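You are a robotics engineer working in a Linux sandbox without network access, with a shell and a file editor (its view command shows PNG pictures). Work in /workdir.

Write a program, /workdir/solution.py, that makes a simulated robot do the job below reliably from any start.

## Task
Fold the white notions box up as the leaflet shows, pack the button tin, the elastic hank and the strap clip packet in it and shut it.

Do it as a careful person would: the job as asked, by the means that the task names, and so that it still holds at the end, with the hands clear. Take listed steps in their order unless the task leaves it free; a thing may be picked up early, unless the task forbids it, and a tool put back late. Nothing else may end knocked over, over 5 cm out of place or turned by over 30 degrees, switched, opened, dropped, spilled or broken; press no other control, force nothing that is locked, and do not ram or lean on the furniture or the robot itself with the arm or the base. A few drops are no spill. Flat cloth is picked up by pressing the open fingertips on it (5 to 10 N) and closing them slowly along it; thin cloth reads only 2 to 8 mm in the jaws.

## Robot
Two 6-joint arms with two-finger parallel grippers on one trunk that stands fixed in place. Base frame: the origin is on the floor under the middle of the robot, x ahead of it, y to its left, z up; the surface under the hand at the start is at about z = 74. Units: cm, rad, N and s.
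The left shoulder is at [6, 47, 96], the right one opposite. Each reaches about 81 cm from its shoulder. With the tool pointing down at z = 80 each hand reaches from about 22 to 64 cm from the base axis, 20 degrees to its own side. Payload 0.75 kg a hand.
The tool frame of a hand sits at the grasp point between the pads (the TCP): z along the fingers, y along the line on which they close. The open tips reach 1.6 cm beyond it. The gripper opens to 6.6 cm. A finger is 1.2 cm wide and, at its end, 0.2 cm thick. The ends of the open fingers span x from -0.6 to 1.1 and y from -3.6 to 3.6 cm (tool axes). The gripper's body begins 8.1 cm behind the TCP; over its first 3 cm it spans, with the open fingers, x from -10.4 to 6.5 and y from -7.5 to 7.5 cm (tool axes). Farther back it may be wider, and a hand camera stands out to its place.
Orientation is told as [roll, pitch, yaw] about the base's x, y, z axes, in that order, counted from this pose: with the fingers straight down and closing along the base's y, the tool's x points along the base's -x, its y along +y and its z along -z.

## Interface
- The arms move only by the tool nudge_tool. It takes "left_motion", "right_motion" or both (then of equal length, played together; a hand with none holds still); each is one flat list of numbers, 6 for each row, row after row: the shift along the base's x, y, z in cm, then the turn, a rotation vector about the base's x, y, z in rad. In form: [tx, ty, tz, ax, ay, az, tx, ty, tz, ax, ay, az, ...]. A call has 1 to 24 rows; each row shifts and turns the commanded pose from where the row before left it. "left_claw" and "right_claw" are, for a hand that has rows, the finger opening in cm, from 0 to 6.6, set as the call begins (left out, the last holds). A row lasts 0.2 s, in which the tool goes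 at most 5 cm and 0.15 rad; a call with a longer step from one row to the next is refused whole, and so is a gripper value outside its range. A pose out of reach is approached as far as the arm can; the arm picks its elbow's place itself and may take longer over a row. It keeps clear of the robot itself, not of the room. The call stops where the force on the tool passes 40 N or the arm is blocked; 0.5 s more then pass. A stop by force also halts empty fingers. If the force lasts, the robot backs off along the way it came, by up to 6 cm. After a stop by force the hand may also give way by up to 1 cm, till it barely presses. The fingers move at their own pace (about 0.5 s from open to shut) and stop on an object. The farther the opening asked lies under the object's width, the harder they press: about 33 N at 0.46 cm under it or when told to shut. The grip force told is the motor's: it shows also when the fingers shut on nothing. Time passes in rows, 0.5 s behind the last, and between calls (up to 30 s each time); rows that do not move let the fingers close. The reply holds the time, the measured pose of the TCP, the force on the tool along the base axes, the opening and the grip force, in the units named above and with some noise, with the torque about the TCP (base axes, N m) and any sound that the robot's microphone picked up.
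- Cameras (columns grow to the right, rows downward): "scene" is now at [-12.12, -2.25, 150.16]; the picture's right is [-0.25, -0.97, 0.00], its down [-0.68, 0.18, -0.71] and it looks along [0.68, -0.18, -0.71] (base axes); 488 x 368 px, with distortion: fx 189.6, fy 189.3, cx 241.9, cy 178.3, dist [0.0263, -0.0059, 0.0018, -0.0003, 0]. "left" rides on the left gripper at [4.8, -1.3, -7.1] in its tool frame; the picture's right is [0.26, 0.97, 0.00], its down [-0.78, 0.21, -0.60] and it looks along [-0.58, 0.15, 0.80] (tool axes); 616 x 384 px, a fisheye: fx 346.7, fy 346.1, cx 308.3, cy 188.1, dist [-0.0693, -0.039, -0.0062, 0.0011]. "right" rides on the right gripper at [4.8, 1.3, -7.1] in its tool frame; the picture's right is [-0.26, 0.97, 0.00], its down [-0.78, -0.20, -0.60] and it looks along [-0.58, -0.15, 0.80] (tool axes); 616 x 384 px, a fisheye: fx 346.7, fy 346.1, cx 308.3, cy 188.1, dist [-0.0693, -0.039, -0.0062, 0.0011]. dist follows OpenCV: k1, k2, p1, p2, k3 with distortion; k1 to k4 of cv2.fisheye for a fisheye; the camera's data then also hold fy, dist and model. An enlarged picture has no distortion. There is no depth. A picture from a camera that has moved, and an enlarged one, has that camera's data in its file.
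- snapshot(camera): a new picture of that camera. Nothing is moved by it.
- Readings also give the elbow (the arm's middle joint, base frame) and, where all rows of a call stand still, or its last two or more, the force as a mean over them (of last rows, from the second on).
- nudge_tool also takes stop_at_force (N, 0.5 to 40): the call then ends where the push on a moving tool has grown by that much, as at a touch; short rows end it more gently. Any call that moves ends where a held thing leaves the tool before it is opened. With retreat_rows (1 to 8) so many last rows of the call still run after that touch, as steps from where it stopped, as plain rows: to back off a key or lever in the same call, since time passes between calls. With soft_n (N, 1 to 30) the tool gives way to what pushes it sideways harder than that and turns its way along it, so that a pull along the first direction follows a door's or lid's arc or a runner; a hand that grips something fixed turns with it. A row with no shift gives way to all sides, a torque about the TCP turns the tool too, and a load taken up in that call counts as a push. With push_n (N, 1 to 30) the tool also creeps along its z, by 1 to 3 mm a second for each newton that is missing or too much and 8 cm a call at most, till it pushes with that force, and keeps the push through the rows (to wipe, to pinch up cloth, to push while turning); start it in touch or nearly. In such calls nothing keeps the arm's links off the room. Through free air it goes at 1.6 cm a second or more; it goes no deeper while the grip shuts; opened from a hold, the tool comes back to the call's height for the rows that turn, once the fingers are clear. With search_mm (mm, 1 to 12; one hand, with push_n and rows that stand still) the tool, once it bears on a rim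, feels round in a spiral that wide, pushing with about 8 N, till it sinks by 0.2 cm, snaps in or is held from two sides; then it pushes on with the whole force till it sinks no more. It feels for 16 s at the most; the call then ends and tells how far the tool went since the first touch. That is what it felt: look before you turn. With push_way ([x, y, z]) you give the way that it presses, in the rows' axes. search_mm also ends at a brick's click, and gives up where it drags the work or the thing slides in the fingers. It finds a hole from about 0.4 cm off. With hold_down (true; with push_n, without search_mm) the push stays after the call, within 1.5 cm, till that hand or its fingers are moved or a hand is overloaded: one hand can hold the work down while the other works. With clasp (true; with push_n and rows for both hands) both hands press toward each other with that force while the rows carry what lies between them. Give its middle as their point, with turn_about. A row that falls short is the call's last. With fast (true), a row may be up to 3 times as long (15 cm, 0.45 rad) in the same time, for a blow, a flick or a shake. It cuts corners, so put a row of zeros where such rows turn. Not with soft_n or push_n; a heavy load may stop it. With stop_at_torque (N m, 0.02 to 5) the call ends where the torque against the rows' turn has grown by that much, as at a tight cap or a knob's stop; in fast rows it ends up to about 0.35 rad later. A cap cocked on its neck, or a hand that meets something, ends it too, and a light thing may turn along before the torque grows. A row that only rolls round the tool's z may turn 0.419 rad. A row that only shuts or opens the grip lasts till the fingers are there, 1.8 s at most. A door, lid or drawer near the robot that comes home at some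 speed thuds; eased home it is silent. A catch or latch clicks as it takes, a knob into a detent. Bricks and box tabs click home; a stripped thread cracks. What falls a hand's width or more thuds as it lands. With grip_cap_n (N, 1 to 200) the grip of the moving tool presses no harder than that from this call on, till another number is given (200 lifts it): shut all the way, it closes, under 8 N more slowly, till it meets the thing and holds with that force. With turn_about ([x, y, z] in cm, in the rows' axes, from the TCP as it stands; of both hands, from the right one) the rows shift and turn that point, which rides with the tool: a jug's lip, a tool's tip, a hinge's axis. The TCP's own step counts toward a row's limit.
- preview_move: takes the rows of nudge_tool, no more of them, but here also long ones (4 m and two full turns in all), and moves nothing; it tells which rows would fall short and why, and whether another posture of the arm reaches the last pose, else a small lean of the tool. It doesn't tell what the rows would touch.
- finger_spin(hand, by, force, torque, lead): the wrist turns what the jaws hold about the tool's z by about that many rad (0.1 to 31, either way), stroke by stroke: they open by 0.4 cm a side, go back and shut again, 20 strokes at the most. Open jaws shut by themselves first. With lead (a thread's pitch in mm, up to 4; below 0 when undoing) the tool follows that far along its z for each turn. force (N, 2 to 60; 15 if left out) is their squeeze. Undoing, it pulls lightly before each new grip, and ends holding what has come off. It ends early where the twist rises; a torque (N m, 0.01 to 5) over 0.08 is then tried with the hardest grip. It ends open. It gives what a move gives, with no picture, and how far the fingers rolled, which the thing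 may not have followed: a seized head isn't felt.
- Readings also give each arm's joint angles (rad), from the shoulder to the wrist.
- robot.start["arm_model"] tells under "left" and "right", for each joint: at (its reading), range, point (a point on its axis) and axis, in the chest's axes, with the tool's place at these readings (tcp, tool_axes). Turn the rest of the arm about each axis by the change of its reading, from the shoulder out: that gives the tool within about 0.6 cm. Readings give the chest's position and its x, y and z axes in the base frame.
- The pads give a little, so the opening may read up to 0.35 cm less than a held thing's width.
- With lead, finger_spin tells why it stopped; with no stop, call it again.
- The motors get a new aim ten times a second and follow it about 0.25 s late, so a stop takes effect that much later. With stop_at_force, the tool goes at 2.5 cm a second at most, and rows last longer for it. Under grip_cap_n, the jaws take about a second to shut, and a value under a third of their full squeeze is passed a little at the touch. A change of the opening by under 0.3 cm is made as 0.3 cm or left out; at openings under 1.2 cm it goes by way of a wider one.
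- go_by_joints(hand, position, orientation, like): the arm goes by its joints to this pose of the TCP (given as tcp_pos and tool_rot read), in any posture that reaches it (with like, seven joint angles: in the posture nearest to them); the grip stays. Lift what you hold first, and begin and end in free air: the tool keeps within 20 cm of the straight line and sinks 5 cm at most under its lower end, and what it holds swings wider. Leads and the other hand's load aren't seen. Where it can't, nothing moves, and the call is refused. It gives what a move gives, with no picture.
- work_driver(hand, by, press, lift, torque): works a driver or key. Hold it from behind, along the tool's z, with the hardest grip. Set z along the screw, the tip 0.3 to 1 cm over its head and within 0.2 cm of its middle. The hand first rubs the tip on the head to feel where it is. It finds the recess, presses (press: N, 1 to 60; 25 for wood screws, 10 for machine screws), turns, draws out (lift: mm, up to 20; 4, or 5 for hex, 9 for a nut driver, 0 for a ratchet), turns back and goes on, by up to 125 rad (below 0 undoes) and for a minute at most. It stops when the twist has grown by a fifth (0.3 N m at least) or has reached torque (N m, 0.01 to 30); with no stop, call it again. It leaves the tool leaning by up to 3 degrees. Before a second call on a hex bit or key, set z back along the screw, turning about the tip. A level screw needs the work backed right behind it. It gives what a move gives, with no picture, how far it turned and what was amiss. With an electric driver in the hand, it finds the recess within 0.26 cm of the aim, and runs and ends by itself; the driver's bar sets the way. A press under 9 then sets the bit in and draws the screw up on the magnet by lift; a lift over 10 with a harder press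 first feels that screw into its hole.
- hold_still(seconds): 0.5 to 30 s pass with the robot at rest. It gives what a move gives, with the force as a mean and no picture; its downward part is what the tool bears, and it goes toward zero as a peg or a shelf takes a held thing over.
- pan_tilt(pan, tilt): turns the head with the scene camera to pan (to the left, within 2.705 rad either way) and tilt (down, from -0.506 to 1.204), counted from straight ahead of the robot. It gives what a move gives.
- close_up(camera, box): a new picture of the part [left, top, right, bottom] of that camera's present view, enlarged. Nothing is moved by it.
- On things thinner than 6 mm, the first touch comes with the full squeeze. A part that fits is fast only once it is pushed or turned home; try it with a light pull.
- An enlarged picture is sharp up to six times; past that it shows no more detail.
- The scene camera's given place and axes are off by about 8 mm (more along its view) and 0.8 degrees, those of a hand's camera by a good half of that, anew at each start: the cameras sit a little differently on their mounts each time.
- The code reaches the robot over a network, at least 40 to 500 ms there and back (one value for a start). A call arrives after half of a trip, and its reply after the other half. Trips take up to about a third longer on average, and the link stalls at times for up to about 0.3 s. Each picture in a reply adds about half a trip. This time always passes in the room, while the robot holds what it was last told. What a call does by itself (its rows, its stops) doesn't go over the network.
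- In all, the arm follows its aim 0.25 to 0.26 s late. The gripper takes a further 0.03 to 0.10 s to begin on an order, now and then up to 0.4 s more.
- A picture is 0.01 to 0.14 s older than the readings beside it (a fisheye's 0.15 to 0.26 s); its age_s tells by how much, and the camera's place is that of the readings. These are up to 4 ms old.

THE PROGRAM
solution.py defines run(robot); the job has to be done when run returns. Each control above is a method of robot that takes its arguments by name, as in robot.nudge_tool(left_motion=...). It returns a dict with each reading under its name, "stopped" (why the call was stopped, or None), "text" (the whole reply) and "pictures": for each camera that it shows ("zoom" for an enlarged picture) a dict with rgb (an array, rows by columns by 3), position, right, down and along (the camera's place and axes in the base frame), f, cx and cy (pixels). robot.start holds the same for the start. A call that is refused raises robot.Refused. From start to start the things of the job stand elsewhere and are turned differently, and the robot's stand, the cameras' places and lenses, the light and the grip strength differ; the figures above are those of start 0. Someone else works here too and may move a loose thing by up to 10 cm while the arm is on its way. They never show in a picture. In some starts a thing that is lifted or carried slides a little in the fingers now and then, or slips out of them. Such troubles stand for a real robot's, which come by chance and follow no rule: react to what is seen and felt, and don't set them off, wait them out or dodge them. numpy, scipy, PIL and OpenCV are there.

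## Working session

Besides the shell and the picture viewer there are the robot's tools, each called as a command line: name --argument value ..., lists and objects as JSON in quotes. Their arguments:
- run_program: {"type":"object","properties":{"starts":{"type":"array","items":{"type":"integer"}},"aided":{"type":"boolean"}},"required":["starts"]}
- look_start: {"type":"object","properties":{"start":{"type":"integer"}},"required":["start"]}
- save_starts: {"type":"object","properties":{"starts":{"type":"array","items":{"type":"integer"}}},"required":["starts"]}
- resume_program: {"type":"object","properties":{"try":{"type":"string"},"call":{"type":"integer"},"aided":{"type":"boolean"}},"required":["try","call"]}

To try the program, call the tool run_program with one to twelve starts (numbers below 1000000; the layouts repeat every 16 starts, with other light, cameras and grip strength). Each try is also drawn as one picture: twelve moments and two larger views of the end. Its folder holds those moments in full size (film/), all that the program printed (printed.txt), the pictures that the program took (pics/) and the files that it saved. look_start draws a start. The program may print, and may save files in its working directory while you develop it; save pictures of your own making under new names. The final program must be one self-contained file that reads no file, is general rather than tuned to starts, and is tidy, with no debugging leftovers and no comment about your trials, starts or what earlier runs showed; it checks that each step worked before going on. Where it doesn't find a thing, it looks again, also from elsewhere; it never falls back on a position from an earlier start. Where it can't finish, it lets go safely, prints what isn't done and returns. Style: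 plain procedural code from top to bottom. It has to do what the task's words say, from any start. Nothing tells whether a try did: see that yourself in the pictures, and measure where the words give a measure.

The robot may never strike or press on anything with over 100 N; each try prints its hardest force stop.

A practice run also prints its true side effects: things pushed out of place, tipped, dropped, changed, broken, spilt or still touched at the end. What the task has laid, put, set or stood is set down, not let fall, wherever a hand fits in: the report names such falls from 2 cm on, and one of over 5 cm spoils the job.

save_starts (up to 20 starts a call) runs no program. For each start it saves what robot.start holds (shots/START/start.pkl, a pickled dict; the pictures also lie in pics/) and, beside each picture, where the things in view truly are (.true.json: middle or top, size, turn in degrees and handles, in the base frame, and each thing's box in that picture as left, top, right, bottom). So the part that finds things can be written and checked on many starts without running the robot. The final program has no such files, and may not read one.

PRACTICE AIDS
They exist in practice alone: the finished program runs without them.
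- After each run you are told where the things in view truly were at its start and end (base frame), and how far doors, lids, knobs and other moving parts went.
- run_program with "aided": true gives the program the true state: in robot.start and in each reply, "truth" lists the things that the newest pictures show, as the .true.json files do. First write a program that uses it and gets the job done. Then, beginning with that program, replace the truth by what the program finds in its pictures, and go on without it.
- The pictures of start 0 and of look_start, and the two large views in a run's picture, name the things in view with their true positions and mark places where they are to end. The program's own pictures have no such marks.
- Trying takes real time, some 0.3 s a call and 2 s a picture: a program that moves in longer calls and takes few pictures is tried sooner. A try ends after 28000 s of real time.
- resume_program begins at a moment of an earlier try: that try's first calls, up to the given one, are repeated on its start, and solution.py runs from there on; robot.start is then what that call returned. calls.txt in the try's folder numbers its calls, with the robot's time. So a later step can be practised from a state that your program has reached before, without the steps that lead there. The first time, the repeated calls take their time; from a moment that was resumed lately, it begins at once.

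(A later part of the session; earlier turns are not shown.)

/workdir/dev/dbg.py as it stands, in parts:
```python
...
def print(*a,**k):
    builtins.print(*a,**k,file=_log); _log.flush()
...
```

```bash
cd /workdir && cat src/d_vision.py src/e_start.py
```

```text
# ---------------------------------------------------------------- cameras

MOUNT_AT = np.array([4.82, 1.28, -7.09])
MOUNT_AXES = np.array([[-0.2560, 0.9667, 0.0], [-0.7758, -0.2054, -0.5966], [-0.5767, -0.1528, 0.8026]]).T


def project(cam, points):
    """Pixels of points of the base frame."""
    d = np.atleast_2d(points) - cam['position']
    x, y, z = d @ cam['right'], d @ cam['down'], d @ cam['along']
    k = cam.get('dist')
    if cam.get('model') == 'fisheye':
        r = np.hypot(x, y) + 1e-12
        t = np.minimum(np.arctan2(r, z), 1.25)
        scale = t * (1 + k[0] * t ** 2 + k[1] * t ** 4 + k[2] * t ** 6 + k[3] * t ** 8) / r
        u, v = x * scale, y * scale
    else:
        u, v = x / z, y / z
        if cam.get('model') == 'radial':
            r2 = u * u + v * v
            scale = 1 + k[0] * r2 + k[1] * r2 ** 2 + k[4] * r2 ** 3
            u, v = (u * scale + 2 * k[2] * u * v + k[3] * (r2 + 2 * u * u),
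                    v * scale + k[2] * (r2 + 2 * v * v) + 2 * k[3] * u * v)
    return np.column_stack([cam['cx'] + cam['f'] * u, cam['cy'] + cam.get('fy', cam['f']) * v])


def placed(picture, position, axes):
    return dict(picture, position=position, right=axes[:, 0], down=axes[:, 1], along=axes[:, 2])


def in_view(cam, points, border=4):
    rows, cols = cam['rgb'].shape[:2]
    u, v = project(cam, points).T
    d = points - cam['position']
    ahead = d @ cam['along'] > 0.52 * np.linalg.norm(d, axis=1)
    return ahead & (u > border) & (u < cols - 1 - border) & (v > border) & (v < rows - 1 - border)


def hidden_by(solid, eye, points, margin):
    """Which of the sight lines to the points pass through the convex solid."""
    planes = ConvexHull(solid).equations
    start = planes[:, :3] @ eye + planes[:, 3] - margin
    rate = (points - eye) @ planes[:, :3].T
    t = -start / np.where(np.abs(rate) < 1e-9, 1e-9, rate)
    return np.where(rate < 0, t, 0).max(1).clip(0) < np.where(rate >= 0, t, 1).min(1).clip(None, 1)


def finger_solids(width):
    return [np.array([(x, side * (y + width / 2), z) for x, y, z in FINGER]) for side in (-1, 1)]


def robot_solids(hand):
    """Convex pieces of an arm and its hand, as they stand now."""
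    p, R, _, points = chain(hand, read_joints(hand) + offset(hand))
    solids = [np.array(s) @ R.T + p for s in finger_solids(opening(hand)) + HAND_BODY]
    cube = np.array(block((-4, 4), (-4, 4), (-4, 4)))
    return solids + [np.vstack([points[a] + cube, points[b] + cube]) for a, b in ((1, 2), (2, 4))]


def shade(picture, colours=(0.0, 0.0, 1.0)):
    """Log brightness; in blue, unless told otherwise, where the card's brown cut is dark."""
    return np.log(cv2.GaussianBlur((picture['rgb'] @ colours).astype(np.float32), (0, 0), 0.7) + 8)


def find_edges(image, at, normal, reach):
    """Along each normal, the best step from light to dark: its offset, its height and its light side."""
    offsets = np.arange(-reach - 2, reach + 2.1, 0.5)
    q = at[:, None] + offsets[None, :, None] * normal[:, None]
    line = map_coordinates(image, [q[..., 1], q[..., 0]], order=1, mode='nearest')
    drop, offsets = line[:, :-4] - line[:, 4:], offsets[2:-2]
    peak = (drop[:, 1:-1] >= drop[:, :-2]) & (drop[:, 1:-1] >= drop[:, 2:])
    k = (peak * np.minimum(drop[:, 1:-1], 0.35) * np.exp(-0.5 * (offsets[1:-1] / reach) ** 2)).argmax(1) + 1
    i = np.arange(len(k))
    a, b, c = drop[i, k - 1], drop[i, k], drop[i, k + 1]
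    between = 0.5 * np.clip(0.5 * (a - c) / (a - 2 * b + c - 1e-9), -1, 1)
    return offsets[k] + between, b * peak[i, k - 1], line[i, k - 1]


def edge_normals(cam, points, along, out):
    """Pixels of edge points and the normals there that point to the outer side."""
    at = project(cam, points)
    tangent = project(cam, points + 0.01 * along) - at
    normal = np.column_stack([tangent[:, 1], -tangent[:, 0]]) / (np.linalg.norm(tangent, axis=1)[:, None] + 1e-12)
    return at, normal * np.sign(((project(cam, points + 0.01 * out) - at) * normal).sum(1))[:, None]


def finger_edges(width):
    """Points on the outline of the open fingertips in the tool frame, and the ways along and into them."""
    points, along, inward = [], [], []
    for side in (-1, 1):
        for start, way, length, into in (((0.785, width / 2 + 0.2, 1.6), (0.229, 0.349, -1), 2.6, (-1, 0, 0)),
                                         ((-0.183, width / 2, 1.6), (-0.344, 0.09, -1), 2.6, (0, 1, 0)),
                                         ((-0.183, width / 2, 1.6), (1, 0, 0), 0.97, (0, 1, 0))):
            flip = np.array([1, side, 1])
            for t in np.arange(0.15, length - 0.1, 0.12):
                points.append(flip * (np.array(start) + t * np.array(way)))
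                along.append(flip * way)
                inward.append(flip * into)
    return np.array(points), np.array(along), np.array(inward)


def find_mount(hand, picture):
    """Where the hand's camera sits, from the outline of the open fingers; None if that isn't clear."""
    flip = np.diag([1.0, 1.0 if hand == 'right' else -1.0, 1.0])
    axes = flip @ MOUNT_AXES @ np.diag([flip[1, 1], 1.0, 1.0])
    points, along, inward = finger_edges(opening(hand))
    image = shade(picture, (0.33, 0.34, 0.33))
    prior = np.diag(1 / np.array([0.3, 0.3, 0.7, 0.005, 0.005, 0.007]) ** 2)

    def camera(e):
        return placed(picture, flip @ MOUNT_AT + axes @ e[:3], axes @ turn(e[3:]))

    best = (0.6, None)
    for depth in (0.0, 1.0, -1.0):
        e = np.array([0, 0, depth, 0, 0, 0])
        for reach in (30, 18, 10, 5, 3, 2):
            at, normal = edge_normals(camera(e), points, along, inward)
            found, height, _ = find_edges(image, at, normal, reach)
            target, scale = at + found[:, None] * normal, max(0.5, reach / 4)
            for _ in range(3):
                miss, *nudged = [((project(camera(e + d), points) - target) * normal).sum(1)
                                 for d in [np.zeros(6), *(1e-5 * np.eye(6))]]
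                J = (np.array(nudged) - miss).T / 1e-5
                weight = (height > 0.12) / (scale ** 2 + miss ** 2)
                e = e - np.linalg.solve(J.T @ (weight[:, None] * J) + prior, J.T @ (weight * miss) + prior @ e)
        share = np.mean((height > 0.12) & (np.abs(miss) < 1))
        if share > best[0]:
            best = (share, (camera(e)['position'], axes @ turn(e[3:])))
    return best[1]


def take(camera):
    """A picture, with what is needed to work out where it was taken from."""
    picture = dict(note(S.robot.snapshot(camera=camera))['pictures'][camera], source=camera)
    picture['solids'] = [s for hand in HANDS if hand != camera for s in robot_solids(hand)]
    if camera == 'scene':
        S.overview = picture
    else:
        picture.update(joints=read_joints(camera), width=opening(camera))
    return picture


def take_close(centre, half_width):
    """An enlarged picture from the head camera, round a point of the base frame."""
    cam = camera_of(S.overview, S.x)[0]
    u, v = project(cam, centre)[0]
    w = half_width * cam['f'] / ((centre - cam['position']) @ cam['along'])
    rows, cols = cam['rgb'].shape[:2]
    u, v = np.clip(u, w, cols - w), np.clip(v, 0.75 * w, rows - 0.75 * w)
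    box = [int(u - w), int(v - 0.75 * w), int(u + w), int(v + 0.75 * w)]
    picture = dict(note(S.robot.close_up(camera='scene', box=box))['pictures']['zoom'], source='scene')
    picture['solids'] = [s for hand in HANDS for s in robot_solids(hand)]
    return picture


def camera_of(picture, x, slack=0.0):
    """The camera of a picture as it truly stood, the own fingers before it, and the axes of its errors."""
    hand = picture['source']
    if hand == 'scene':
        position = picture['position'] + x[HEAD][:3]
        axes = turn(x[HEAD][3:]) @ np.column_stack([picture['right'], picture['down'], picture['along']])
        return placed(picture, position, axes), [], (np.eye(3), np.tile(position, (3, 1)))
    p, R, axes, points = chain(hand, picture['joints'] + x[OFFSET[hand]] + slack)
    at, mount = S.arm[hand].mount
    return placed(picture, p + R @ at, R @ mount), [s @ R.T + p for s in finger_solids(picture['width'])], (axes, points)


# ---------------------------------------------------------------- seeing the box

SLACK = np.radians([0.12, 0.15, 0.25, 0.25, 0.3, 0.3])


def box_edges(picture, x, slack, margin):
    """The visible edge points: their numbers, places on their panels, pixels and normals towards the dark side."""
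    cam, fingers, _ = camera_of(picture, x, slack)
    frames = panel_frames(x[PLACE], x[FOLDS])
    seen, local, along, dark = seen_edges(frames, cam['position'])
    points = carried(frames, EDGE_PANEL, local)
    seen &= in_view(cam, points)
    for solid in fingers:
        seen &= ~hidden_by(solid, cam['position'], points, margin)
    for solid in picture['solids']:
        seen &= ~hidden_by(solid, cam['position'], points, margin + 0.2)
    return (np.flatnonzero(seen), local[seen], *edge_normals(cam, points[seen], along[seen], dark[seen]))


def edge_rates(picture, x, slack, which, local, normal):
    """Pixels of edge points, how they move along their normals with each unknown, and pixels per cm."""
    cam, _, (axes, pivots) = camera_of(picture, x, slack)
    frames = panel_frames(x[PLACE], x[FOLDS])
    panels = EDGE_PANEL[which]
    points = carried(frames, panels, local)
    at = project(cam, points)
    slope = np.column_stack([((project(cam, points + 1e-3 * e) - at) * normal).sum(1) * 1e3 for e in np.eye(3)])

    def about(axes, pivots):
        return np.einsum('nki,ni->nk', np.cross(axes[None], points[:, None] - pivots[None]), slope)

    J = np.zeros((len(points), len(x) + 6))
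    J[:, :2] = slope[:, :2]
    J[:, 2:3] = about(UP[None], frames[1][:1])
    hinges = np.einsum('kij,kj->ki', frames[0], HINGE)
    J[:, FOLDS] = about(hinges, carried(frames, np.arange(len(NAMES)), PIVOT)) * CARRIES[panels]
    if picture['source'] == 'scene':
        J[:, HEAD] = -np.hstack([slope, about(axes, pivots)])
    else:
        J[:, OFFSET[picture['source']]] = J[:, -6:] = -about(axes, pivots)
    return at, J, np.linalg.norm(slope, axis=1)


def fit_box(picture, start, reach):
    """Fit the belief to a picture from a first guess, searching this many pixels for each edge."""
    size = len(S.x)
    mean = np.r_[S.x, np.zeros(6)]
    prior = np.zeros((size + 6, size + 6))
    prior[:size, :size] = np.linalg.inv(S.cov)
    prior[size:, size:] = np.diag(SLACK ** -2)
    z = np.r_[start, np.zeros(6)]
    image = shade(picture)
    lit = np.percentile(image, 97) - 1.2
    fit = SimpleNamespace(share=0.0, count=0, score=-np.inf, picture=picture)
    for reach in [r for r in (40, 30, 20, 12, 8, 5, 3, 2, 2) if r <= reach]:
        which, local, at, normal = box_edges(picture, z[:size], z[size:], 0.1 + 0.01 * reach)
        if len(which) < 25:
            return fit
        found, height, light = find_edges(image, at, normal, reach)
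        target, clear = at + found[:, None] * normal, (height > 0.12) & (light > lit)
        for _ in range(3):
            at, J, zoom = edge_rates(picture, z[:size], z[size:], which, local, normal)
            miss = ((at - target) * normal).sum(1)
            spread = np.hypot(max(0.4, reach / 4), 0.025 * zoom)
            weight = clear / (spread ** 2 + miss ** 2) / 6
            information = J.T @ (weight[:, None] * J) + prior
            z = z - np.linalg.solve(information, J.T @ (weight * miss) + prior @ (z - mean))
    fit.x, fit.slack, fit.cov = z[:size], z[size:], np.linalg.inv(information)[:size, :size]
    fit.which, fit.at, fit.good = which, at, clear & (np.abs(miss) < 2.4 * spread)
    fit.share, fit.count = fit.good.mean(), fit.good.sum()
    fit.surprise = np.sqrt((z - mean) @ prior @ (z - mean))
    fit.score = fit.count - (~fit.good).sum() - fit.surprise ** 2
    return fit


def shows(fit, name):
    """Whether a fit rests on enough edge points of a panel and of those that hang on it."""
    good = fit.good[CARRIES[EDGE_PANEL[fit.which], NAMES.index(name)]]
    return good.sum() >= 6 and good.mean() > 0.6


def best_fit(picture, guesses=({},), tries=14):
    """The best of several fits. They start from guesses of some folds' angles and from places strewn widely."""
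    for name, angle in guesses[0].items():
        expect(name, angle, 40)
    narrow = np.ones(len(S.x))
    narrow[[FOLDS.start + NAMES.index(name) for name in guesses[0]]] = 0.15
    strew = narrow[:, None] * np.linalg.cholesky(S.cov) @ np.random.default_rng(0).standard_normal((len(S.x), tries))
    best = None
    for n in range(tries):
        start = S.x + strew[:, n] * (n >= len(guesses))
        for name, angle in guesses[n % len(guesses)].items():
            start[FOLDS.start + NAMES.index(name)] += np.radians(angle - fold(name))
        fit = fit_box(picture, start, 30)
        if best is None or fit.score > best.score:
            best = fit
        if n + 1 >= len(guesses) and best.share > 0.88 and best.surprise < 4 and all(shows(best, k) for k in guesses[0]):
            break
    return best


def accept(fit):
    S.x, S.cov = fit.x, fit.cov
    if fit.picture['source'] != 'scene':
        S.arm[fit.picture['source']].slack = fit.slack


GRID = 0.5
GRID_CORNER = np.array([5.0, -65.0])
GRID_SHAPE = (150, 260)


def from_above(cam, image, level):
    """An image resampled on a grid at this height: rows run along x, columns along y."""
    cells = np.indices(GRID_SHAPE).reshape(2, -1).T * GRID + GRID_CORNER
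    pixels = project(cam, np.column_stack([cells, np.full(len(cells), level)])).astype(np.float32)
    return cv2.remap(image, pixels.reshape(*GRID_SHAPE, 2), None, cv2.INTER_LINEAR)


def cover(shapes, eye, level):
    """The cells of the grid that these outlines cover for the eye."""
    mask = np.zeros(GRID_SHAPE, np.uint8)
    for points in shapes:
        flat = eye[:2] + (points - eye)[:, :2] * ((level - eye[2]) / (points[:, 2:] - eye[2]))
        cells = ((flat - GRID_CORNER) / GRID)[:, ::-1]
        cv2.fillConvexPoly(mask, cv2.convexHull((cells * 16).astype(np.int32)), 1, shift=4)
    return mask


def box_outlines(place):
    Rs, ts = panel_frames(place, S.x[FOLDS])
    return [np.array(PANELS[name][3]) @ Rs[k][:, :2].T + ts[k] for k, name in enumerate(NAMES)]


def search_box(picture, swing, within):
    """The place at which the box's outline matches a picture of the head camera best."""
    cam, level = camera_of(picture, S.x)[0], TABLE + 2 * HALF
    image = from_above(cam, shade(picture), level)
    dark, light = np.percentile(image[50:100, 70:190], [25, 85])
    image = np.clip((image - (dark + light) / 2) / (light - dark), -0.35, 0.35)
    image[cover(picture['solids'], cam['position'], level) > 0] = 0
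    spectrum = np.fft.rfft2(image)
    shifts = np.stack(np.meshgrid(*[np.fft.fftfreq(n, 1 / n) * GRID for n in GRID_SHAPE], indexing='ij'), -1)
    best = (-np.inf, None)
    for yaw in S.x[2] + np.radians(np.arange(-swing, swing + 1, 2.0)):
        mask = cover(box_outlines(np.r_[S.x[:2], yaw]), cam['position'], level).astype(np.float32)
        rim = mask - cv2.GaussianBlur(mask, (0, 0), 3)
        score = np.fft.irfft2(spectrum * np.conj(np.fft.rfft2(rim)), GRID_SHAPE)
        score[np.linalg.norm(shifts, axis=2) > within] = -np.inf
        if score.max() > best[0]:
            best = (score.max(), np.r_[S.x[:2] + shifts.reshape(-1, 2)[score.argmax()], yaw])
    return best[1]


def find_box(guesses=({},), swing=30, within=14):
    """Find the box with the head camera, wherever near its last place it now lies."""
    S.x[PLACE] = search_box(take('scene'), swing, within)
    loosen(2.0)
    fit = best_fit(take_close(at_box([0, -7, 0]), 32), guesses)
    if fit.share < 0.6 or fit.count < 60:
        return False
    accept(fit)
    return True


def look(camera, guesses=({},)):
    """Bring the belief up to date from a new picture; tells whether the box and the folds guessed at were seen."""
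    picture = take(camera) if camera in HANDS else take_close(*camera)
    fit = best_fit(picture, guesses)
    if fit.share < 0.78:
        before = S.x.copy(), S.cov.copy()
        again = best_fit(picture, guesses) if find_box(guesses) else fit
        if again.score > fit.score:
            fit = again
        else:
            S.x, S.cov = before
    if fit.share < 0.6 or fit.count < 40:
        return False
    accept(fit)
    return all(shows(fit, name) for name in guesses[0])
# ---------------------------------------------------------------- getting about

SIGN = {'left': 1, 'right': -1}
SHOULDER = {hand: np.array([6.0, 47.0 * SIGN[hand], 96.0]) for hand in HANDS}
WORK_PLACE = np.array([38.0, 3.5, 0.0])


def leaning(hand, point, lean):
    """Tool axes that lean by this many degrees towards the hand's shoulder, with the wrist not rolled."""
    away = unit((point - SHOULDER[hand]) * [1, 1, 0])
    return tool_axes(away * np.sin(np.radians(lean)) - UP * np.cos(np.radians(lean)), np.cross(UP, away))


def tip_pose(point, R):
    return point - R @ TIP, R


def raised(pose, by):
    return pose[0] + by * UP, pose[1]


def rise(hand, height):
    """Go straight up until the fingertips are this high over the table."""
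    pose = pose_aimed(hand)
    missing = TABLE + height - (pose[0] + pose[1] @ TIP)[2]
    if missing > 0.3:
        glide(hand, [raised(pose, missing)], 2.0, push=0)
        in_free_air(hand)


def go(hand, pose, claw=None, height=9.0):
    """Swing the hand to a pose in free air by way of this height, over whatever stands between."""
    rise(hand, height)
    missing = max(0.0, TABLE + height - (pose[0] + pose[1] @ TIP)[2])
    stopped = travel({hand: raised(pose, missing)}, None if claw is None else {hand: claw})
    if missing and not stopped:
        stopped = glide(hand, [pose], 2.0)
        in_free_air(hand)
    if stopped:
        raise Trouble(f'the {hand} hand was stopped on its way')


def park(*hands):
    for hand in hands:
        rise(hand, 9.0)
    travel({hand: (np.array([28.0, 36.0 * SIGN[hand], 100.0]), tool_axes(-UP, [0, 1, 0])) for hand in hands})


# ---------------------------------------------------------------- getting ready

def get_ready():
    """Find the blank, and learn from looks at it where each hand truly is."""
    travel({hand: (np.array([28.0, 36.0 * SIGN[hand], 100.0]), tool_axes(-UP, [0, 1, 0])) for hand in HANDS},
           dict.fromkeys(HANDS, OPEN))
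    for pan in (0.0, 0.25, -0.25):
        note(S.robot.pan_tilt(pan=pan, tilt=0.9))
        S.x[PLACE] = 42.0, 3.0, 0.0
        if find_box(swing=70, within=25):
            break
    else:
        raise Trouble('the flat box is not to be seen')
    for hand in HANDS:
        s, seen = SIGN[hand], 0
        for point, fingers, closing in (([36, 8 * s, 94], [0.15, -0.25 * s, -1], [s, 0.6, 0]),
                                        ([36, 4 * s, 84], [0.2, -0.35 * s, -1], [s, 0.6, 0]),
                                        ([33, 6 * s, 82], [0.05, -0.1 * s, -1], [0, 1, 0]),
                                        ([40, 4 * s, 82], [0.3, -0.5 * s, -1], [s, -0.4, 0])):
            travel({hand: tip_pose(np.array(point, float), tool_axes(fingers, closing))})
            if S.arm[hand].mount is None:
                S.arm[hand].mount = find_mount(hand, take(hand))
            seen += S.arm[hand].mount is not None and look(hand)
        if seen < 2:
            raise Trouble(f'the {hand} hand does not see the box')
        park(hand)


def slide_blank(goal):
    """Press a fingertip of each hand on the flat blank and slide it to where both reach all of it."""
    spots = {'left': np.array([0.0, 6.0, 0.0]), 'right': np.array([0.0, -20.0, 0.0])}

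    def spot(hand, place):
        return turn(UP * place[2]) @ spots[hand] + [*place[:2], TABLE + 2 * HALF]

    def paths(points, pace):
        return {hand: line_path(hand, [tip_pose(p, axes[hand]) for p in points[hand]], pace) for hand in HANDS}

    for _ in range(5):
        start = S.x[PLACE].copy()
        if np.linalg.norm(start[:2] - goal[:2]) < 1.0 and abs(start[2] - goal[2]) < 0.06:
            return
        axes = {hand: easiest(hand, [leaning(hand, spot(hand, start), lean) for lean in (0, 8, 16, 24, 32)],
                              lambda R: [tip_pose(spot(hand, place), R) for place in (start, goal)]) for hand in HANDS}
        travel({hand: tip_pose(spot(hand, start) + 5 * UP, axes[hand]) for hand in HANDS}, dict.fromkeys(HANDS, 0.0))
        loosen(0.2)
        if not look((at_box([0, -7, 0]), 32)) or np.linalg.norm(S.x[:2] - start[:2]) > 1.5:
            continue
        start = S.x[PLACE].copy()
        steps = int(max(np.linalg.norm(goal[:2] - start[:2]), 20 * abs(goal[2] - start[2])) / 0.7) + 2
        drive(paths({hand: [spot(hand, start)] for hand in HANDS}, 1.0))
        drive(paths({hand: [spot(hand, p) for p in [start] * 2 + list(np.linspace(start, goal, steps))]
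                     for hand in HANDS}, 3.0), pushes=dict.fromkeys(HANDS, -5 * UP))
        for _ in range(2):
            aimed = {hand: pose_aimed(hand)[0] + axes[hand] @ TIP for hand in HANDS}
            drive(paths({hand: [aimed[hand] + (spot(hand, goal) - tip_now(hand)) * [1, 1, 0]] for hand in HANDS}, 0.5))
        drive(paths({hand: [spot(hand, goal)] * 2 + [spot(hand, goal) + 5 * UP] for hand in HANDS}, 1.5),
              pushes=dict.fromkeys(HANDS, 0))
        for hand in HANDS:
            in_free_air(hand)
        S.x[PLACE] = goal
        loosen(2.0)
        look((at_box([0, -7, 0]), 32))
    raise Trouble('the flat box does not slide into reach')
```

```bash
cd /workdir && cat src/f_crease.py src/g_ears.py src/h_front.py dev/dbg.py dev/tail.py dev/e25.py dev/e24.py build.sh last.sh
```

```text
# ---------------------------------------------------------------- holding the card down

PRESS = 20.0


def on_panel(name, point, angles=None):
    """Where a point of the flat blank, given with its height over the card's middle, is, or is at other fold angles."""
    folds = np.radians([(angles or {}).get(n, fold(n)) for n in NAMES])
    Rs, ts = panel_frames(S.x[PLACE], folds)
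    return Rs[NAMES.index(name)] @ np.asarray(point, float) + ts[NAMES.index(name)]


def hold_down(hand, spot):
    """Press the shut fingertips on a spot of the card that lies on the table, leaning clear of the other hand."""
    pose = box_pose([*spot, 0.45], [0, -0.7 * SIGN[hand], -1], [0, 1, 0])
    go(hand, raised(pose, 1.5), 0.0)
    settle(hand, raised(pose, 1.5), 0.3)
    glide(hand, [pose], 0.7)
    glide(hand, [pose] * 4, push=-PRESS * UP)
    if S.holder:
        let_up()
    S.holder = hand


def keep_holding():
    """Bring the holding hand's press back; a stop of the other hand takes it away."""
    if S.holder and not S.arm[S.holder].push.any():
        glide(S.holder, [pose_aimed(S.holder)] * 4, push=-PRESS * UP)


def let_up():
    hand, S.holder = S.holder, None
    glide(hand, [pose_aimed(hand)] * 3 + [raised(pose_aimed(hand), 3.0)], 1.5, push=0)
    in_free_air(hand)
    park(hand)


# ---------------------------------------------------------------- folding a panel up

KEPT = 0.6


def crease_job(hand, name, at, reach, closing, pitch=0.0, base=0.0):
    """The hand meets the crease at this point, closing this way and pitched so; the edge lies that far out.

    The front wall has the inner wall standing off it at an angle; its own length is then the base.
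    """
    return SimpleNamespace(hand=hand, name=name, at=np.array(at), reach=reach, closing=closing, pitch=pitch, base=base)


def section(job):
    """Where the hand meets a crease, on the table, and the level way out across it."""
    return at_box([*job.at, 0]), box_axes() @ np.r_[PANELS[job.name][2], 0.0]


def ray(angle):
    return np.array([np.cos(np.radians(angle)), np.sin(np.radians(angle))])


def slope(job, angle):
    """How steeply the card stands at its edge when it is pushed to this angle of the crease."""
    bent = fold('wall top') + fold('inner wall') + np.clip(2.5 * (angle - fold(job.name)), 0, 18)
    return angle + bent * (job.base > 0)


def on_face(job, angle, from_edge=0.0):
    """A point on the card's outer face in the section across its crease: outwards, and up from the table."""
    steep = slope(job, angle)
    return np.array([0, HALF]) + job.base * ray(angle) + (job.reach - from_edge) * ray(steep) + HALF * ray(steep - 90)


def finger_corner(job, width=OPEN):
    """The lowest corner of the outer finger's pad, in the tool frame."""
    side = np.sign(np.dot(job.closing, PANELS[job.name][2]))
    return np.array([TIP[0] - 0.5 * np.sign(job.pitch), side * width / 2, TIP[2]])


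def finger_pose(job, place, roll=-8.0, width=OPEN):
    """The pose with the outer fingertip at a place of the section and the hand rolled inwards about the crease."""
    point, out = section(job)
    R = tool_axes(-UP, box_axes() @ np.r_[job.closing, 0.0]) @ turn([0, np.radians(job.pitch), 0])
    R = turn(np.cross(out, UP) * np.radians(roll)) @ R
    return point + place[0] * out + place[1] * UP - R @ finger_corner(job, width), R


def finger_place(job):
    """Where in the section the outer fingertip is."""
    point, out = section(job)
    off = tip_now(job.hand, finger_corner(job, opening(job.hand))) - point
    return np.array([off @ out, off[2]])


def come_down(hand, pose):
    """Bring the open hand from over a pose to just above it."""
    glide(hand, [raised(pose, max(1.0, pose_aimed(hand)[0][2] - pose[0][2])), raised(pose, 1.0)], 1.5, OPEN)
    in_free_air(hand)
    settle(hand, raised(pose, 1.0))


def pinch_edge_up(job):
    """Pinch a flat panel's edge against a fingertip that is pressed on the card, and roll the hand to lift it."""
    hand, span = job.hand, OPEN - 0.5
    inner = np.array([job.reach - span, 2 * HALF])

    def pose(roll, width):
        return finger_pose(job, inner + width * ray(roll), roll, width)

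    come_down(hand, pose(-2.6, OPEN))
    glide(hand, [pose(-2.6, OPEN)], 0.6)
    stopped = glide(hand, [pose(-2.6, OPEN)] * 3, push=-18 * UP)
    trace(job, 'down')
    stopped = stopped or glide(hand, [pose(-2.6, span)] * 2 + [pose(roll, span) for roll in (-2.2, -1.8)], 1.0,
                               span - 0.8, grip_cap_n=10)
    trace(job, 'touched')
    span = opening(hand)
    inner[0] = finger_place(job)[0] - span
    press = 18 + np.clip(22 - S.reading[hand + '_force'][2], 0, 14)
    stopped = stopped or glide(hand, [pose(-1.5, span)] * 3, push=-press * UP)
    trace(job, f'press {press}')
    stopped = stopped or glide(hand, [pose(roll, span) for roll in (-1, 0, 1)], 1.0, span - 1.4, grip_cap_n=17)
    trace(job, 'pinched')
    for part in np.array_split(np.arange(3, 28, 3), 3 if D.peek else 1):
        stopped = stopped or glide(hand, [pose(roll, span - roll / 60) for roll in part], 3.0)
        trace(job, f'roll {part[-1]}')
    glide(hand, [pose_aimed(hand)], 3.0, OPEN, 0)
    glide(hand, [raised(pose(10, OPEN), 1.0), raised(pose(-8, OPEN), 6.5)], 2.0)
    in_free_air(hand)


def play(job, steps):
    """Play steps of the section, each a place of the outer fingertip, its push and the hand's roll."""
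    out = section(job)[1]
    return follow(job.hand, [(finger_pose(job, place, roll), force[0] * out + force[1] * UP) for place, force, roll in steps])


def meet_edge(job, place, force, roll):
    """Come down outside the card's edge and push against it."""
    hand, outside, down = job.hand, place + [0.6, 0], np.array([0, -5.0 * (place[1] < 0.1)])
    come_down(hand, finger_pose(job, outside, roll))
    return play(job, [(outside + [0, 0.5], 0 * down, roll)] + [(outside, down, roll)] * 2
                + [(outside + t * (place - outside), down + t * force, roll) for t in (0.3, 0.6, 1, 1)])


def leave_edge(job):
    outside = finger_place(job) + [1.5, 0]
    glide(job.hand, [finger_pose(job, outside), finger_pose(job, [outside[0], max(6.5, outside[1] + 3)])], 1.5, push=0)
    in_free_air(job.hand)


def lift_step(job, angle):
    force = min(angle * 1.8, 25) / job.reach * ray(angle + 90) - 12 * ray(angle)
    return on_face(job, angle), force, min(angle / 2 - 6, 15)


def lift_edge(job):
    """Push a fingertip hard against a flat panel's cut edge and take it up by friction till the crease breaks."""
    stopped = meet_edge(job, *lift_step(job, 0))
    trace(job, 'at edge')
    for part in np.array_split(np.r_[0, 1, 2, np.arange(4, 53, 4)], 4 if D.peek else 1):
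        stopped = stopped or play(job, [lift_step(job, angle) for angle in part])
        trace(job, f'to {part[-1]} {on_face(job, part[-1])}')
    leave_edge(job)


def sweep_step(job, angle, start):
    """The step for a panel that stood at the start angle and is now at this one.

    The pad first takes the panel's edge along by friction; the fingertip then gets under the panel's face.
    """
    steep, edge = slope(job, angle), on_face(job, angle)
    under = np.interp(steep, [45, 80], [min(1.1, on_face(job, start)[1]), 1.1])
    share = np.interp(steep, [70, 90], [0, 1])
    place = (1 - share) * (edge - [0, under]) + share * on_face(job, angle, 1.1)
    lever = edge + share * (place - edge)
    torque = np.clip(angle - start, 0, 18 + 0.07 * angle)
    force = torque / (lever @ lever) * np.array([-lever[1], lever[0]]) - np.interp(steep, [20, 80], [8, 1]) * unit(lever)
    return place, force, np.interp(angle, [30, 70], [-8, -22 if job.base else -8])


def sweep(job, goal, seconds=12):
    """Fold a panel to the goal with the outer finger, keep it there till the crease has set, and let it go."""
    start = fold(job.name)
    stopped = meet_edge(job, *sweep_step(job, start, start))
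    trace(job, 'at edge')
    angles = np.linspace(start, goal, int((goal - start) * (job.base + job.reach) / 25) + 2)[1:]
    for part in (np.array_split(angles, 5) if D.peek else [angles]):
        stopped = stopped or play(job, [sweep_step(job, angle, start) for angle in part])
        trace(job, f'to {part[-1]:.0f} {sweep_step(job, part[-1], start)[0]}')
    if not stopped:
        for _ in range(seconds // 12):
            note(S.robot.hold_still(seconds=12))
        trace(job, 'held', True)
        play(job, [sweep_step(job, angle, angle) for angle in np.linspace(goal, KEPT * goal - 15, 8)])
    leave_edge(job)


def inspect(hand, poses, guesses):
    """See some folds, which should be near one of the guesses, from the first of these poses that shows them."""
    loosen(0.5, 2.0)
    for pose in poses:
        glide(hand, [pose], 2.0, OPEN)
        in_free_air(hand)
        if look(hand, guesses):
            return
    raise Trouble(f'the {" and ".join(guesses[0])} is not to be seen')


def look_at_crease(job, *angles):
    poses = [finger_pose(job, place, roll) for place, roll in (([0.5, 6.5], -8), ([3.0, 10.0], 8), ([0.0, 14.0], -12))]
    inspect(job.hand, poses, [{job.name: angle} for angle in angles])


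def crease(job, least, goal):
    """Fold a panel so far beyond upright that it springs back to no less than the least angle."""
    go(job.hand, finger_pose(job, [0.5, 6.5]), OPEN)
    look_at_crease(job, fold(job.name))
    for _ in range(9):
        start = fold(job.name)
        if start >= least:
            return
        keep_holding()
        if on_face(job, start)[1] < 0.45:
            pinch_edge_up(job)
            look_at_crease(job, 12, 0, 25)
        else:
            sweep(job, goal)
            look_at_crease(job, KEPT * goal, start, 70, 50, 30, 110)
            if 60 < fold(job.name) < least:
                goal += (least + 3 - fold(job.name)) / KEPT
    raise Trouble(f'the {job.name} does not stay folded')


# ---------------------------------------------------------------- the ears

FORK = 0.9


def ear_pose(hand, name, angle, lead=0.0):
    """The pose with an ear, which stands at this angle, between the fingertips."""
    side, end = np.sign(PANELS[name][1])
    tip = on_panel(name, [9.9 * side, 12.0 * end, lead], {name: angle})
    turned = np.radians(min(5 + 0.8 * angle, 125))
    free_end = box_axes() @ [-side * np.sin(turned), end * np.cos(turned), 0]
    fingers = leaning(hand, tip, 9)[:, 2]
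    return tip_pose(tip, tool_axes(fingers, np.cross(fingers, free_end)))


def turn_ear(hand, name, goal):
    """Take an ear loosely between the fingers and turn it inwards, low down, so that its wall doesn't give way."""
    start = fold(name)
    pose = ear_pose(hand, name, start)
    go(hand, raised(pose, 3.6), 3.0, 6.5)
    settle(hand, raised(pose, 3.6), 0.25)
    stopped = glide(hand, [pose], 1.0)
    stopped = stopped or glide(hand, [ear_pose(hand, name, angle, 0.2) for angle in np.linspace(start, goal, 24)], 2.0, FORK)
    if not stopped:
        note(S.robot.hold_still(seconds=12))
        peek(tag='held')
        glide(hand, [ear_pose(hand, name, angle) for angle in np.linspace(goal, KEPT * goal, 10)], 2.0, 1.8)
    rise(hand, 6.5)


def look_at_ear(hand, name, *angles):
    across = box_axes() @ [*np.sign(PANELS[name][1]) * [-1, 1], 0]
    p, R = ear_pose(hand, name, angles[0])
    poses = [(p + aside * across + height * UP, R) for aside, height in ((2.5, 5), (4.5, 8), (-1, 11))]
    go(hand, poses[0], OPEN, 6.5)
    inspect(hand, poses, [{name: angle} for angle in angles])


def fold_ear(hand, name, least=81, goal=149):
    look_at_ear(hand, name, fold(name))
    for _ in range(5):
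        start = fold(name)
        if start >= least:
            return
        keep_holding()
        turn_ear(hand, name, goal)
        look_at_ear(hand, name, 85, start, 60, 35, 105)
        if 60 < fold(name) < least:
            goal = min(165, goal + (least + 4 - fold(name)) / KEPT)
    raise Trouble(f'the {name} does not stay folded')


# ---------------------------------------------------------------- the front wall

FRONT = ('front wall', 'wall top', 'inner wall')


def look_at_front(*guesses):
    job = crease_job('left', 'front wall', (0, 8.65), 4.65, (0, 1))
    poses = [finger_pose(job, place, roll) for place, roll in (([7, 10], -12), ([10, 12], -25), ([4, 15], -10))]
    go('left', poses[0], OPEN, 10.0)
    inspect('left', poses, [dict(zip(FRONT, angles)) for angles in guesses])


def roll_pose(angles, width, gap=0.0):
    """The pose with the inner fingertip on the inner wall's outer face, for these angles of the three creases."""
    point = on_panel('inner wall', [0, 16.5, -HALF - gap], dict(zip(FRONT, angles)))
    lean = np.radians(np.interp(sum(angles), [200, 260], [20, 0]))
    R = box_axes() @ tool_axes([0, -np.sin(lean), -np.cos(lean)], [0, 1, 0])
    corner = np.array([TIP[0], -width / 2 - np.interp(sum(angles), [150, 200], [0.2, 0]), TIP[2]])
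    return point - R @ corner, R


def roll_over():
    """Push the inner wall over the ears with one finger, get the other behind the front wall, and shut them."""
    start = np.array([fold(name) for name in FRONT])
    pose = roll_pose(start, 4.4, 0.8)
    glide('left', [raised(pose, 4.0)], 2.0, 4.4)
    in_free_air('left')
    settle('left', raised(pose, 4.0), 0.25)
    upright = np.array([90, min(90, start[1] + 14), start[2] + 7])
    ways = [np.linspace(start, upright, 10), np.linspace(upright, [90, 90, max(28, upright[2])], 14)]
    glide('left', [pose], 1.0)
    for way in ways:
        for part in np.array_split(way, 2):
            stopped = glide('left', [roll_pose(angles, 4.4) for angles in part], 1.0)
            show('left', f'{part[-1]}', TIP - [0, opening('left') / 2, 0]); peek((0, 6, 2))
    for first, last, width in ((28, 45, 3.4), (45, 60, 2.6), (60, 75, 1.9), (75, 90, 0.0)):
        stopped = glide('left', [roll_pose([90, 90, angle], max(width, 1.0)) for angle in np.linspace(first, last, 4)], 1.0,
                        width, grip_cap_n=200)
        show('left', f'{last} g {S.reading["left_grasp_force"]}', TIP - [0, opening('left') / 2, 0]); peek((0, 6, 2))
    note(S.robot.hold_still(seconds=4))
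    show('left'); peek((0, 6, 2))
    glide('left', [pose_aimed('left')] * 3, 1.0, 3.0)
    peek((0, 6, 2))
    rise('left', 10.0)
import pickle, time, builtins, traceback
_log=open('log.txt','w')
def print(*a,**k):
    builtins.print(*a,**k,file=_log); _log.flush()
np.set_printoptions(precision=2, suppress=True, linewidth=200)
TN={'far side':'left side','near side':'right side','far front ear':'left front ear','near front ear':'right front ear','far back ear':'left back ear','near back ear':'right back ear','far wing':'left lid wing','near wing':'right lid wing','flap':'lid flap'}
D=SimpleNamespace(truth={},fresh=set(),n=0,calls=0)
_note=note
def note(r):
    D.calls+=1
    if r.get('truth') and r.get('pictures'):
        D.fresh=set()
        for t in r['truth']:
            n=t['name'].replace('white notions box','B'); D.truth[n]=t; D.fresh.add(n)
    if r.get('stopped'): print('   STOP',r['stopped'][:150])
    for l in r.get('text','').split('\n'):
        if l and not l.startswith(('stops so far','left_','right_','time_s','chest','head','left joints','right joints')) and l!='taken' and 'times; it has' not in l and not r.get('stopped'): print('   TEXT',l[:200])
    return _note(r)
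def tfold(n):
    t=D.truth.get('B '+TN.get(n,n)); return t['now'] if t else 0.0
def tplace():
    t=D.truth['B']; return np.array([t['centre'][0],t['centre'][1],wrap(np.radians(t['yaw']-180))])
def ab(n): return ''.join(w[0] for w in n.split()).upper() if ' ' in n else n
AB={n:ab(n) for n in NAMES}; AB['far wing']='fwing'; AB['near wing']='nwing'
def tstr(): return ' '.join(f"{AB[n]}={tfold(n):.0f}{'' if 'B '+TN.get(n,n) in D.fresh else '?'}" for n in NAMES[1:] if abs(tfold(n))>1.5)
def angles(tag=''):
    if 'B' not in D.truth: return
    t=D.truth['B']
    print(f'[{D.calls-1}]',tag,tstr(),'| box',t['centre'][:2],round(np.degrees(tplace()[2])),t['tilt'] or '')
def use_truth(doubt=1.0):
    for n in NAMES[1:]:
        if abs(tfold(n))>1 or abs(fold(n))>1: expect(n,tfold(n),doubt if 'B '+TN.get(n,n) in D.fresh else 6)
def show(h,tag='',pt=TIP):
    p,R=pose_now(h); a=pose_aimed(h)
    print(f"[{D.calls-1}] {tag} {h} tip",in_box(p+R@pt),'off',(p+R@pt-a[0]-a[1]@pt)@box_axes(),'F',np.array(S.reading[h+'_force']).round(0),'w',opening(h))
def overlay(fit,name=None):
    im=fit.picture['rgb'][:,:,::-1].copy()
    if fit.count:
        for u,g in zip(fit.at,fit.good): cv2.circle(im,tuple(u.round().astype(int)),1,(0,0,255) if g else (255,128,0),-1)
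    D.n+=1; cv2.imwrite(f'ov_{D.calls-1:03d}_{name or fit.picture["source"]}.jpg',im)
def report(fit,tag=''):
    overlay(fit)
    if fit.count: print(f'[{D.calls-1}] fit',tag,fit.picture['source'],f'share {fit.share:.2f} n {fit.count} sur {fit.surprise:.1f} place',fit.x[:2],f'{np.degrees(fit.x[2]):.1f}',' '.join(f"{AB[n]}={np.degrees(fit.x[FOLDS][k]):.0f}" for k,n in enumerate(NAMES) if abs(fit.x[FOLDS][k])>.03))
    else: print('fit failed',tag)
def peek(pt=(0,0,2),half=14,tag=''):
    p=take_close(at_box(pt),half); angles(tag); return p
def dlook(h,reach=12,tag=''):
    p=take(h); use_truth(); f=fit_box(p,S.x,reach); report(f,tag)
    if f.share>.5: accept(f)
    return f
def setup(robot):
    S.robot=robot; note(robot.start); reset_belief(); S.arm={h:load_arm(h) for h in HANDS}
    for h in HANDS: start_from_here(h)
def save_state(name='state'):
    pickle.dump((S.x,S.cov,S.arm,{k:v for k,v in S.__dict__.items() if k not in('robot','reading','x','cov','arm')},D.truth,D.calls),open(f'{name}.pkl','wb'))
def load_state(robot,path):
    S.robot=robot; S.x,S.cov,S.arm,rest,D.truth,D.calls=pickle.load(open(path,'rb')); S.__dict__.update(rest); D.calls-=1; note(robot.start)
    if not hasattr(S,'holder'): S.holder=None
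    for a in S.arm.values():
        if not hasattr(a,'push'): a.push,a.bend=np.zeros(3),np.zeros(6)
def dcalib(robot):
    setup(robot)
    travel({h:(np.array([28,36*s,100.]),tool_axes([0,0,-1],[0,1,0])) for h,s in (('left',1),('right',-1))})
    note(robot.pan_tilt(pan=0.0,tilt=0.9)); take('scene')
    S.x[PLACE]=tplace()
    f=fit_box(take_close(at_box([0,-7,0]),32),S.x,30); report(f); accept(f)
    for h,s in (('left',1),('right',-1)):
        for k,(pt,fi,cl) in enumerate((([-3,4*s-3,10],[.2,-.35*s,-1],[s,.6,0]),([-6,6*s-4,8],[.05,-.1*s,-1],[0,1,0]),([0,4*s-4,8],[.3,-.5*s,-1],[s,-.4,0]))):
            travel({h:box_pose(pt,fi,cl)})
            p=take(h)
            if k==0: S.arm[h].mount=find_mount(h,p); print(S.arm[h].mount[0])
            f=fit_box(p,S.x,40); report(f); accept(f)
        travel({h:box_pose([-6,22*s,18],[0,0,-1],[s,.6,0])})
        print(h,np.degrees(S.x[OFFSET[h]]))

_accept=accept
def accept(fit):
    _accept(fit); report(fit)
    if 'B' in D.truth:
        angles(' true')
_best_fit=best_fit
def best_fit(picture,names=({},),tries=14):
    t=time.process_time(); x=(S.x.copy(),S.cov.copy()); f=_best_fit(picture,names,tries)
    ok=f.count and all(shows(f,n) for n in names[0])
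    if f.share<.78 or not ok:
        print(f'[{D.calls-1}] POOR FIT {picture["source"]} share {f.share:.2f} n {f.count} shows {ok} t {time.process_time()-t:.1f}'); overlay(f,'poor')
    pickle.dump((picture,x,S.arm,names,{n:tfold(n) for n in NAMES[1:]},D.truth.get('B')),open(f'fit_{D.calls-1:03d}.pkl','wb'))
    return f
D.peek=False
def trace(job,tag,pk=False):
    h=job.hand; o='right' if h=='left' else 'left'; point,out=section(job); w=opening(h)
    v=tip_now(h,finger_corner(job,w)*[1,-1,1])-point
    print(f'[{D.calls-1}]',tag,'tip',finger_place(job),f'in ({v@out:.2f},{v[2]:.2f}) w {w} g {S.reading[h+"_grasp_force"]}','F',np.array(S.reading[h+'_force']).round(0),'H',np.array(S.reading[o+'_force']).round(0))
    if pk or D.peek: take_close(section(job)[0],16); angles()
D.only=None
_tstr=tstr
def tstr(): return ' '.join(w for w in _tstr().split() if D.only is None or w.split('=')[0] in D.only)
D.P=12
_run=run
def run(robot):
    try: _run(robot)
    except Exception: print(traceback.format_exc()[-900:])
def run(robot):
    load_state(robot,'/workdir/runs/040_start10/state.pkl')
    global trace
    _t=trace
    trace=lambda job,tag,pk=False: _t(job,tag,pk) if pk else None
    near=crease_job('left','near side',(-8.15,4),4.2,(-1,0),16); far=crease_job('left','far side',(8.15,4),4.2,(-1,0),16)
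    for job,plan in ((near,((140,12),(140,96),(146,12))),(far,((146,12),(152,12),(158,12)))):
        go(job.hand, finger_pose(job, [0.5, 6.5]), OPEN); look_at_crease(job,fold(job.name))
        for goal,sec in plan:
            sweep(job,goal,sec); look_at_crease(job,85)
def run(robot):
    load_state(robot,'/workdir/runs/048_start10/state.pkl')
    D.only=('FW','WT','IW','FS','NS','FFE','NFE'); D.peek=True
    sweep(crease_job('left','front wall',(0,8.65),4.65,(0,1),0,4.3),92)
    look_at_front((50,25,0),(30,40,0),(0,22,0))
    save_state(); print('saved at',D.calls-1)
    roll_over()
    look_at_front((90,90,90),(55,50,50))
    save_state('state2'); print('saved at',D.calls-1)
#!/bin/bash
cd /workdir; cat src/*.py dev/dbg.py $1 dev/tail.py > solution.py; python3 -m py_compile solution.py
#!/bin/bash
cd /workdir; cat $(ls -d runs/*|tail -1)/log.txt | awk '/^\[[0-9]+\]  .*\| box/ {sub(/^\[[0-9]+\] */,""); printf " >> %s", $0; next} {printf "\n%s", $0}' | sed 's/  */ /g; s/\[ /[/g; s/ \]/]/g; s/\. / /g; s/\.\]/]/g' | cut -c1-${1:-200}; echo
```

View /workdir/start0/pics/000_scene.png

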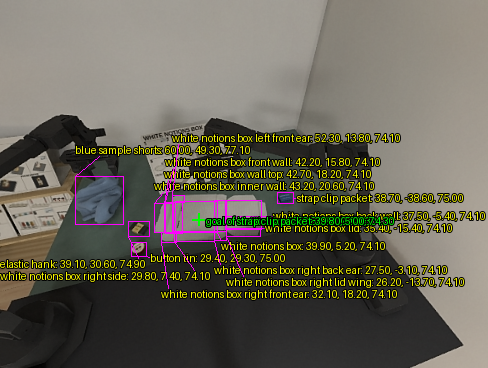

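```bash
cd /workdir && python3 -c "
import json
d=json.load(open('shots/10/pics/000_scene.true.json'))
for t in d['things']: print(json.dumps(t)[:600])
" ; ls tmp | head -80; cat mont.py
```

```text
{"name": "white notions box", "centre": [40.4, 8.5, 74.1], "size": [16.3, 17.3, 0.3], "yaw": 180.0, "tilt": 0, "foot_top_z": [74.0, 74.3], "box": [202, 151, 256, 191]}
{"name": "button tin", "centre": [33.7, 36.0, 75.0], "size": [5.0, 5.0, 2.1], "yaw": -88.0, "tilt": 0, "foot_top_z": [74.0, 76.1], "box": [139, 172, 156, 187]}
{"name": "white notions box inside", "top": [40.4, 8.3, 74.3], "size": [13.6, 13.6], "yaw": 180.0}
{"name": "elastic hank", "centre": [44.0, 38.2, 74.9], "size": [7.8, 4.0, 1.8], "yaw": -96.0, "tilt": 0, "foot_top_z": [74.0, 75.8], "box": [138, 149, 162, 162]}
{"name": "strap clip packet", "centre": [42.7, -33.1, 75.0], "size": [6.2, 4.2, 2.0], "yaw": -77.0, "tilt": 0, "foot_top_z": [74.0, 76.0], "box": [337, 164, 360, 178]}
{"name": "white notions box inner wall", "centre": [40.4, 24.2, 74.1], "handles": [[40.4, 25.5, 74.1]], "moves": "turns", "axis": [1.0, 0.0, 0.0], "pivot": [40.4, 22.1, 74.1], "now": 0.0, "shut_open": [90.0, 0.0], "box": [176, 150, 196, 186]}
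{"name": "white notions box wall top", "centre": [40.4, 21.8, 74.1], "moves": "turns", "axis": [1.0, 0.0, 0.0], "pivot": [40.4, 21.4, 74.1], "now": -0.0, "shut_open": [90.0, 0.0], "box": [188, 151, 198, 186]}
{"name": "white notions box front wall", "centre": [40.4, 19.3, 74.1], "moves": "turns", "axis": [1.0, 0.0, 0.0], "pivot": [40.4, 17.1, 74.1], "now": -0.0, "shut_open": [90.0, 0.0], "box": [189, 150, 209, 188]}
{"name": "white notions box right front ear", "centre": [30.1, 19.5, 74.1], "handles": [[30.5, 21.6, 74.1]], "moves": "turns", "axis": [1.0, 0.0, 0.0], "pivot": [30.0, 16.8, 74.1], "now": -0.0, "shut_open": [90.0, 0.0], "box": [185, 187, 203, 199]}
{"name": "white notions box left front ear", "centre": [50.7, 19.5, 74.1], "handles": [[49.8, 21.6, 74.1]], "moves": "turns", "axis": [1.0, 0.0, 0.0], "pivot": [50.8, 16.8, 74.1], "now": -0.0, "shut_open": [90.0, 0.0], "box": [196, 142, 212, 151]}
{"name": "white notions box right back ear", "centre": [30.1, -2.3, 74.1], "handles": [[30.5, -4.1, 74.1]], "moves": "turns", "axis": [-1.0, 0.0, 0.0], "pivot": [30.0, 0.1, 74.1], "now": 0.0, "shut_open": [90.0, 0.0], "box": [252, 192, 267, 203]}
{"name": "white notions box right side", "centre": [30.1, 8.5, 74.1], "moves": "turns", "axis": [0.0, 1.0, 0.0], "pivot": [32.3, 8.5, 74.1], "now": 0.0, "shut_open": [90.0, 0.0], "box": [201, 187, 252, 203]}
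{"name": "white notions box right lid wing", "centre": [31.0, -12.9, 74.1], "handles": [[30.0, -13.9, 74.1]], "moves": "turns", "axis": [0.0, 1.0, 0.0], "pivot": [32.7, -12.7, 74.1], "now": 0.0, "shut_open": [90.0, 0.0], "box": [268, 190, 313, 204]}
{"name": "white notions box back wall", "centre": [40.4, -2.4, 74.1], "moves": "turns", "axis": [-1.0, 0.0, 0.0], "pivot": [40.4, -0.2, 74.1], "now": -0.0, "shut_open": [90.0, 0.0], "box": [253, 154, 267, 192]}
{"name": "white notions box lid", "centre": [40.4, -12.7, 74.1], "moves": "turns", "axis": [-1.0, 0.0, 0.0], "pivot": [40.4, -4.5, 74.1], "now": 0.0, "shut_open": [90.0, 0.0], "box": [266, 155, 315, 195]}
{"name": "white notions box left side", "centre": [50.7, 8.4, 74.1], "moves": "turns", "axis": [0.0, -1.0, 0.0], "pivot": [48.6, 8.4, 74.1], "now": 0.0, "shut_open": [90.0, 0.0], "box": [210, 142, 255, 153]}
c1.py
m.png
m2.png
s1.py
scene0.png
scene1.png
x.png
z.py
import sys,cv2,numpy as np
def mont(files,out,cols=2,scale=1.0,label=True):
    ims=[]
    for f in files:
        im=cv2.imread(f)
        if scale!=1: im=cv2.resize(im,None,fx=scale,fy=scale,interpolation=cv2.INTER_CUBIC if scale>1 else cv2.INTER_AREA)
        if label: cv2.putText(im,f.split('/')[-1][:-4],(3,14),0,0.5,(0,255,255),1)
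        ims.append(im)
    h=max(i.shape[0] for i in ims); w=max(i.shape[1] for i in ims)
    rows=(len(ims)+cols-1)//cols
    M=np.zeros((rows*h,cols*w,3),np.uint8)
    for k,im in enumerate(ims):
        M[k//cols*h:k//cols*h+im.shape[0],k%cols*w:k%cols*w+im.shape[1]]=im
    cv2.imwrite(out,M)
if __name__=='__main__':
    mont(sys.argv[4:],sys.argv[1],int(sys.argv[2]),float(sys.argv[3]))
```

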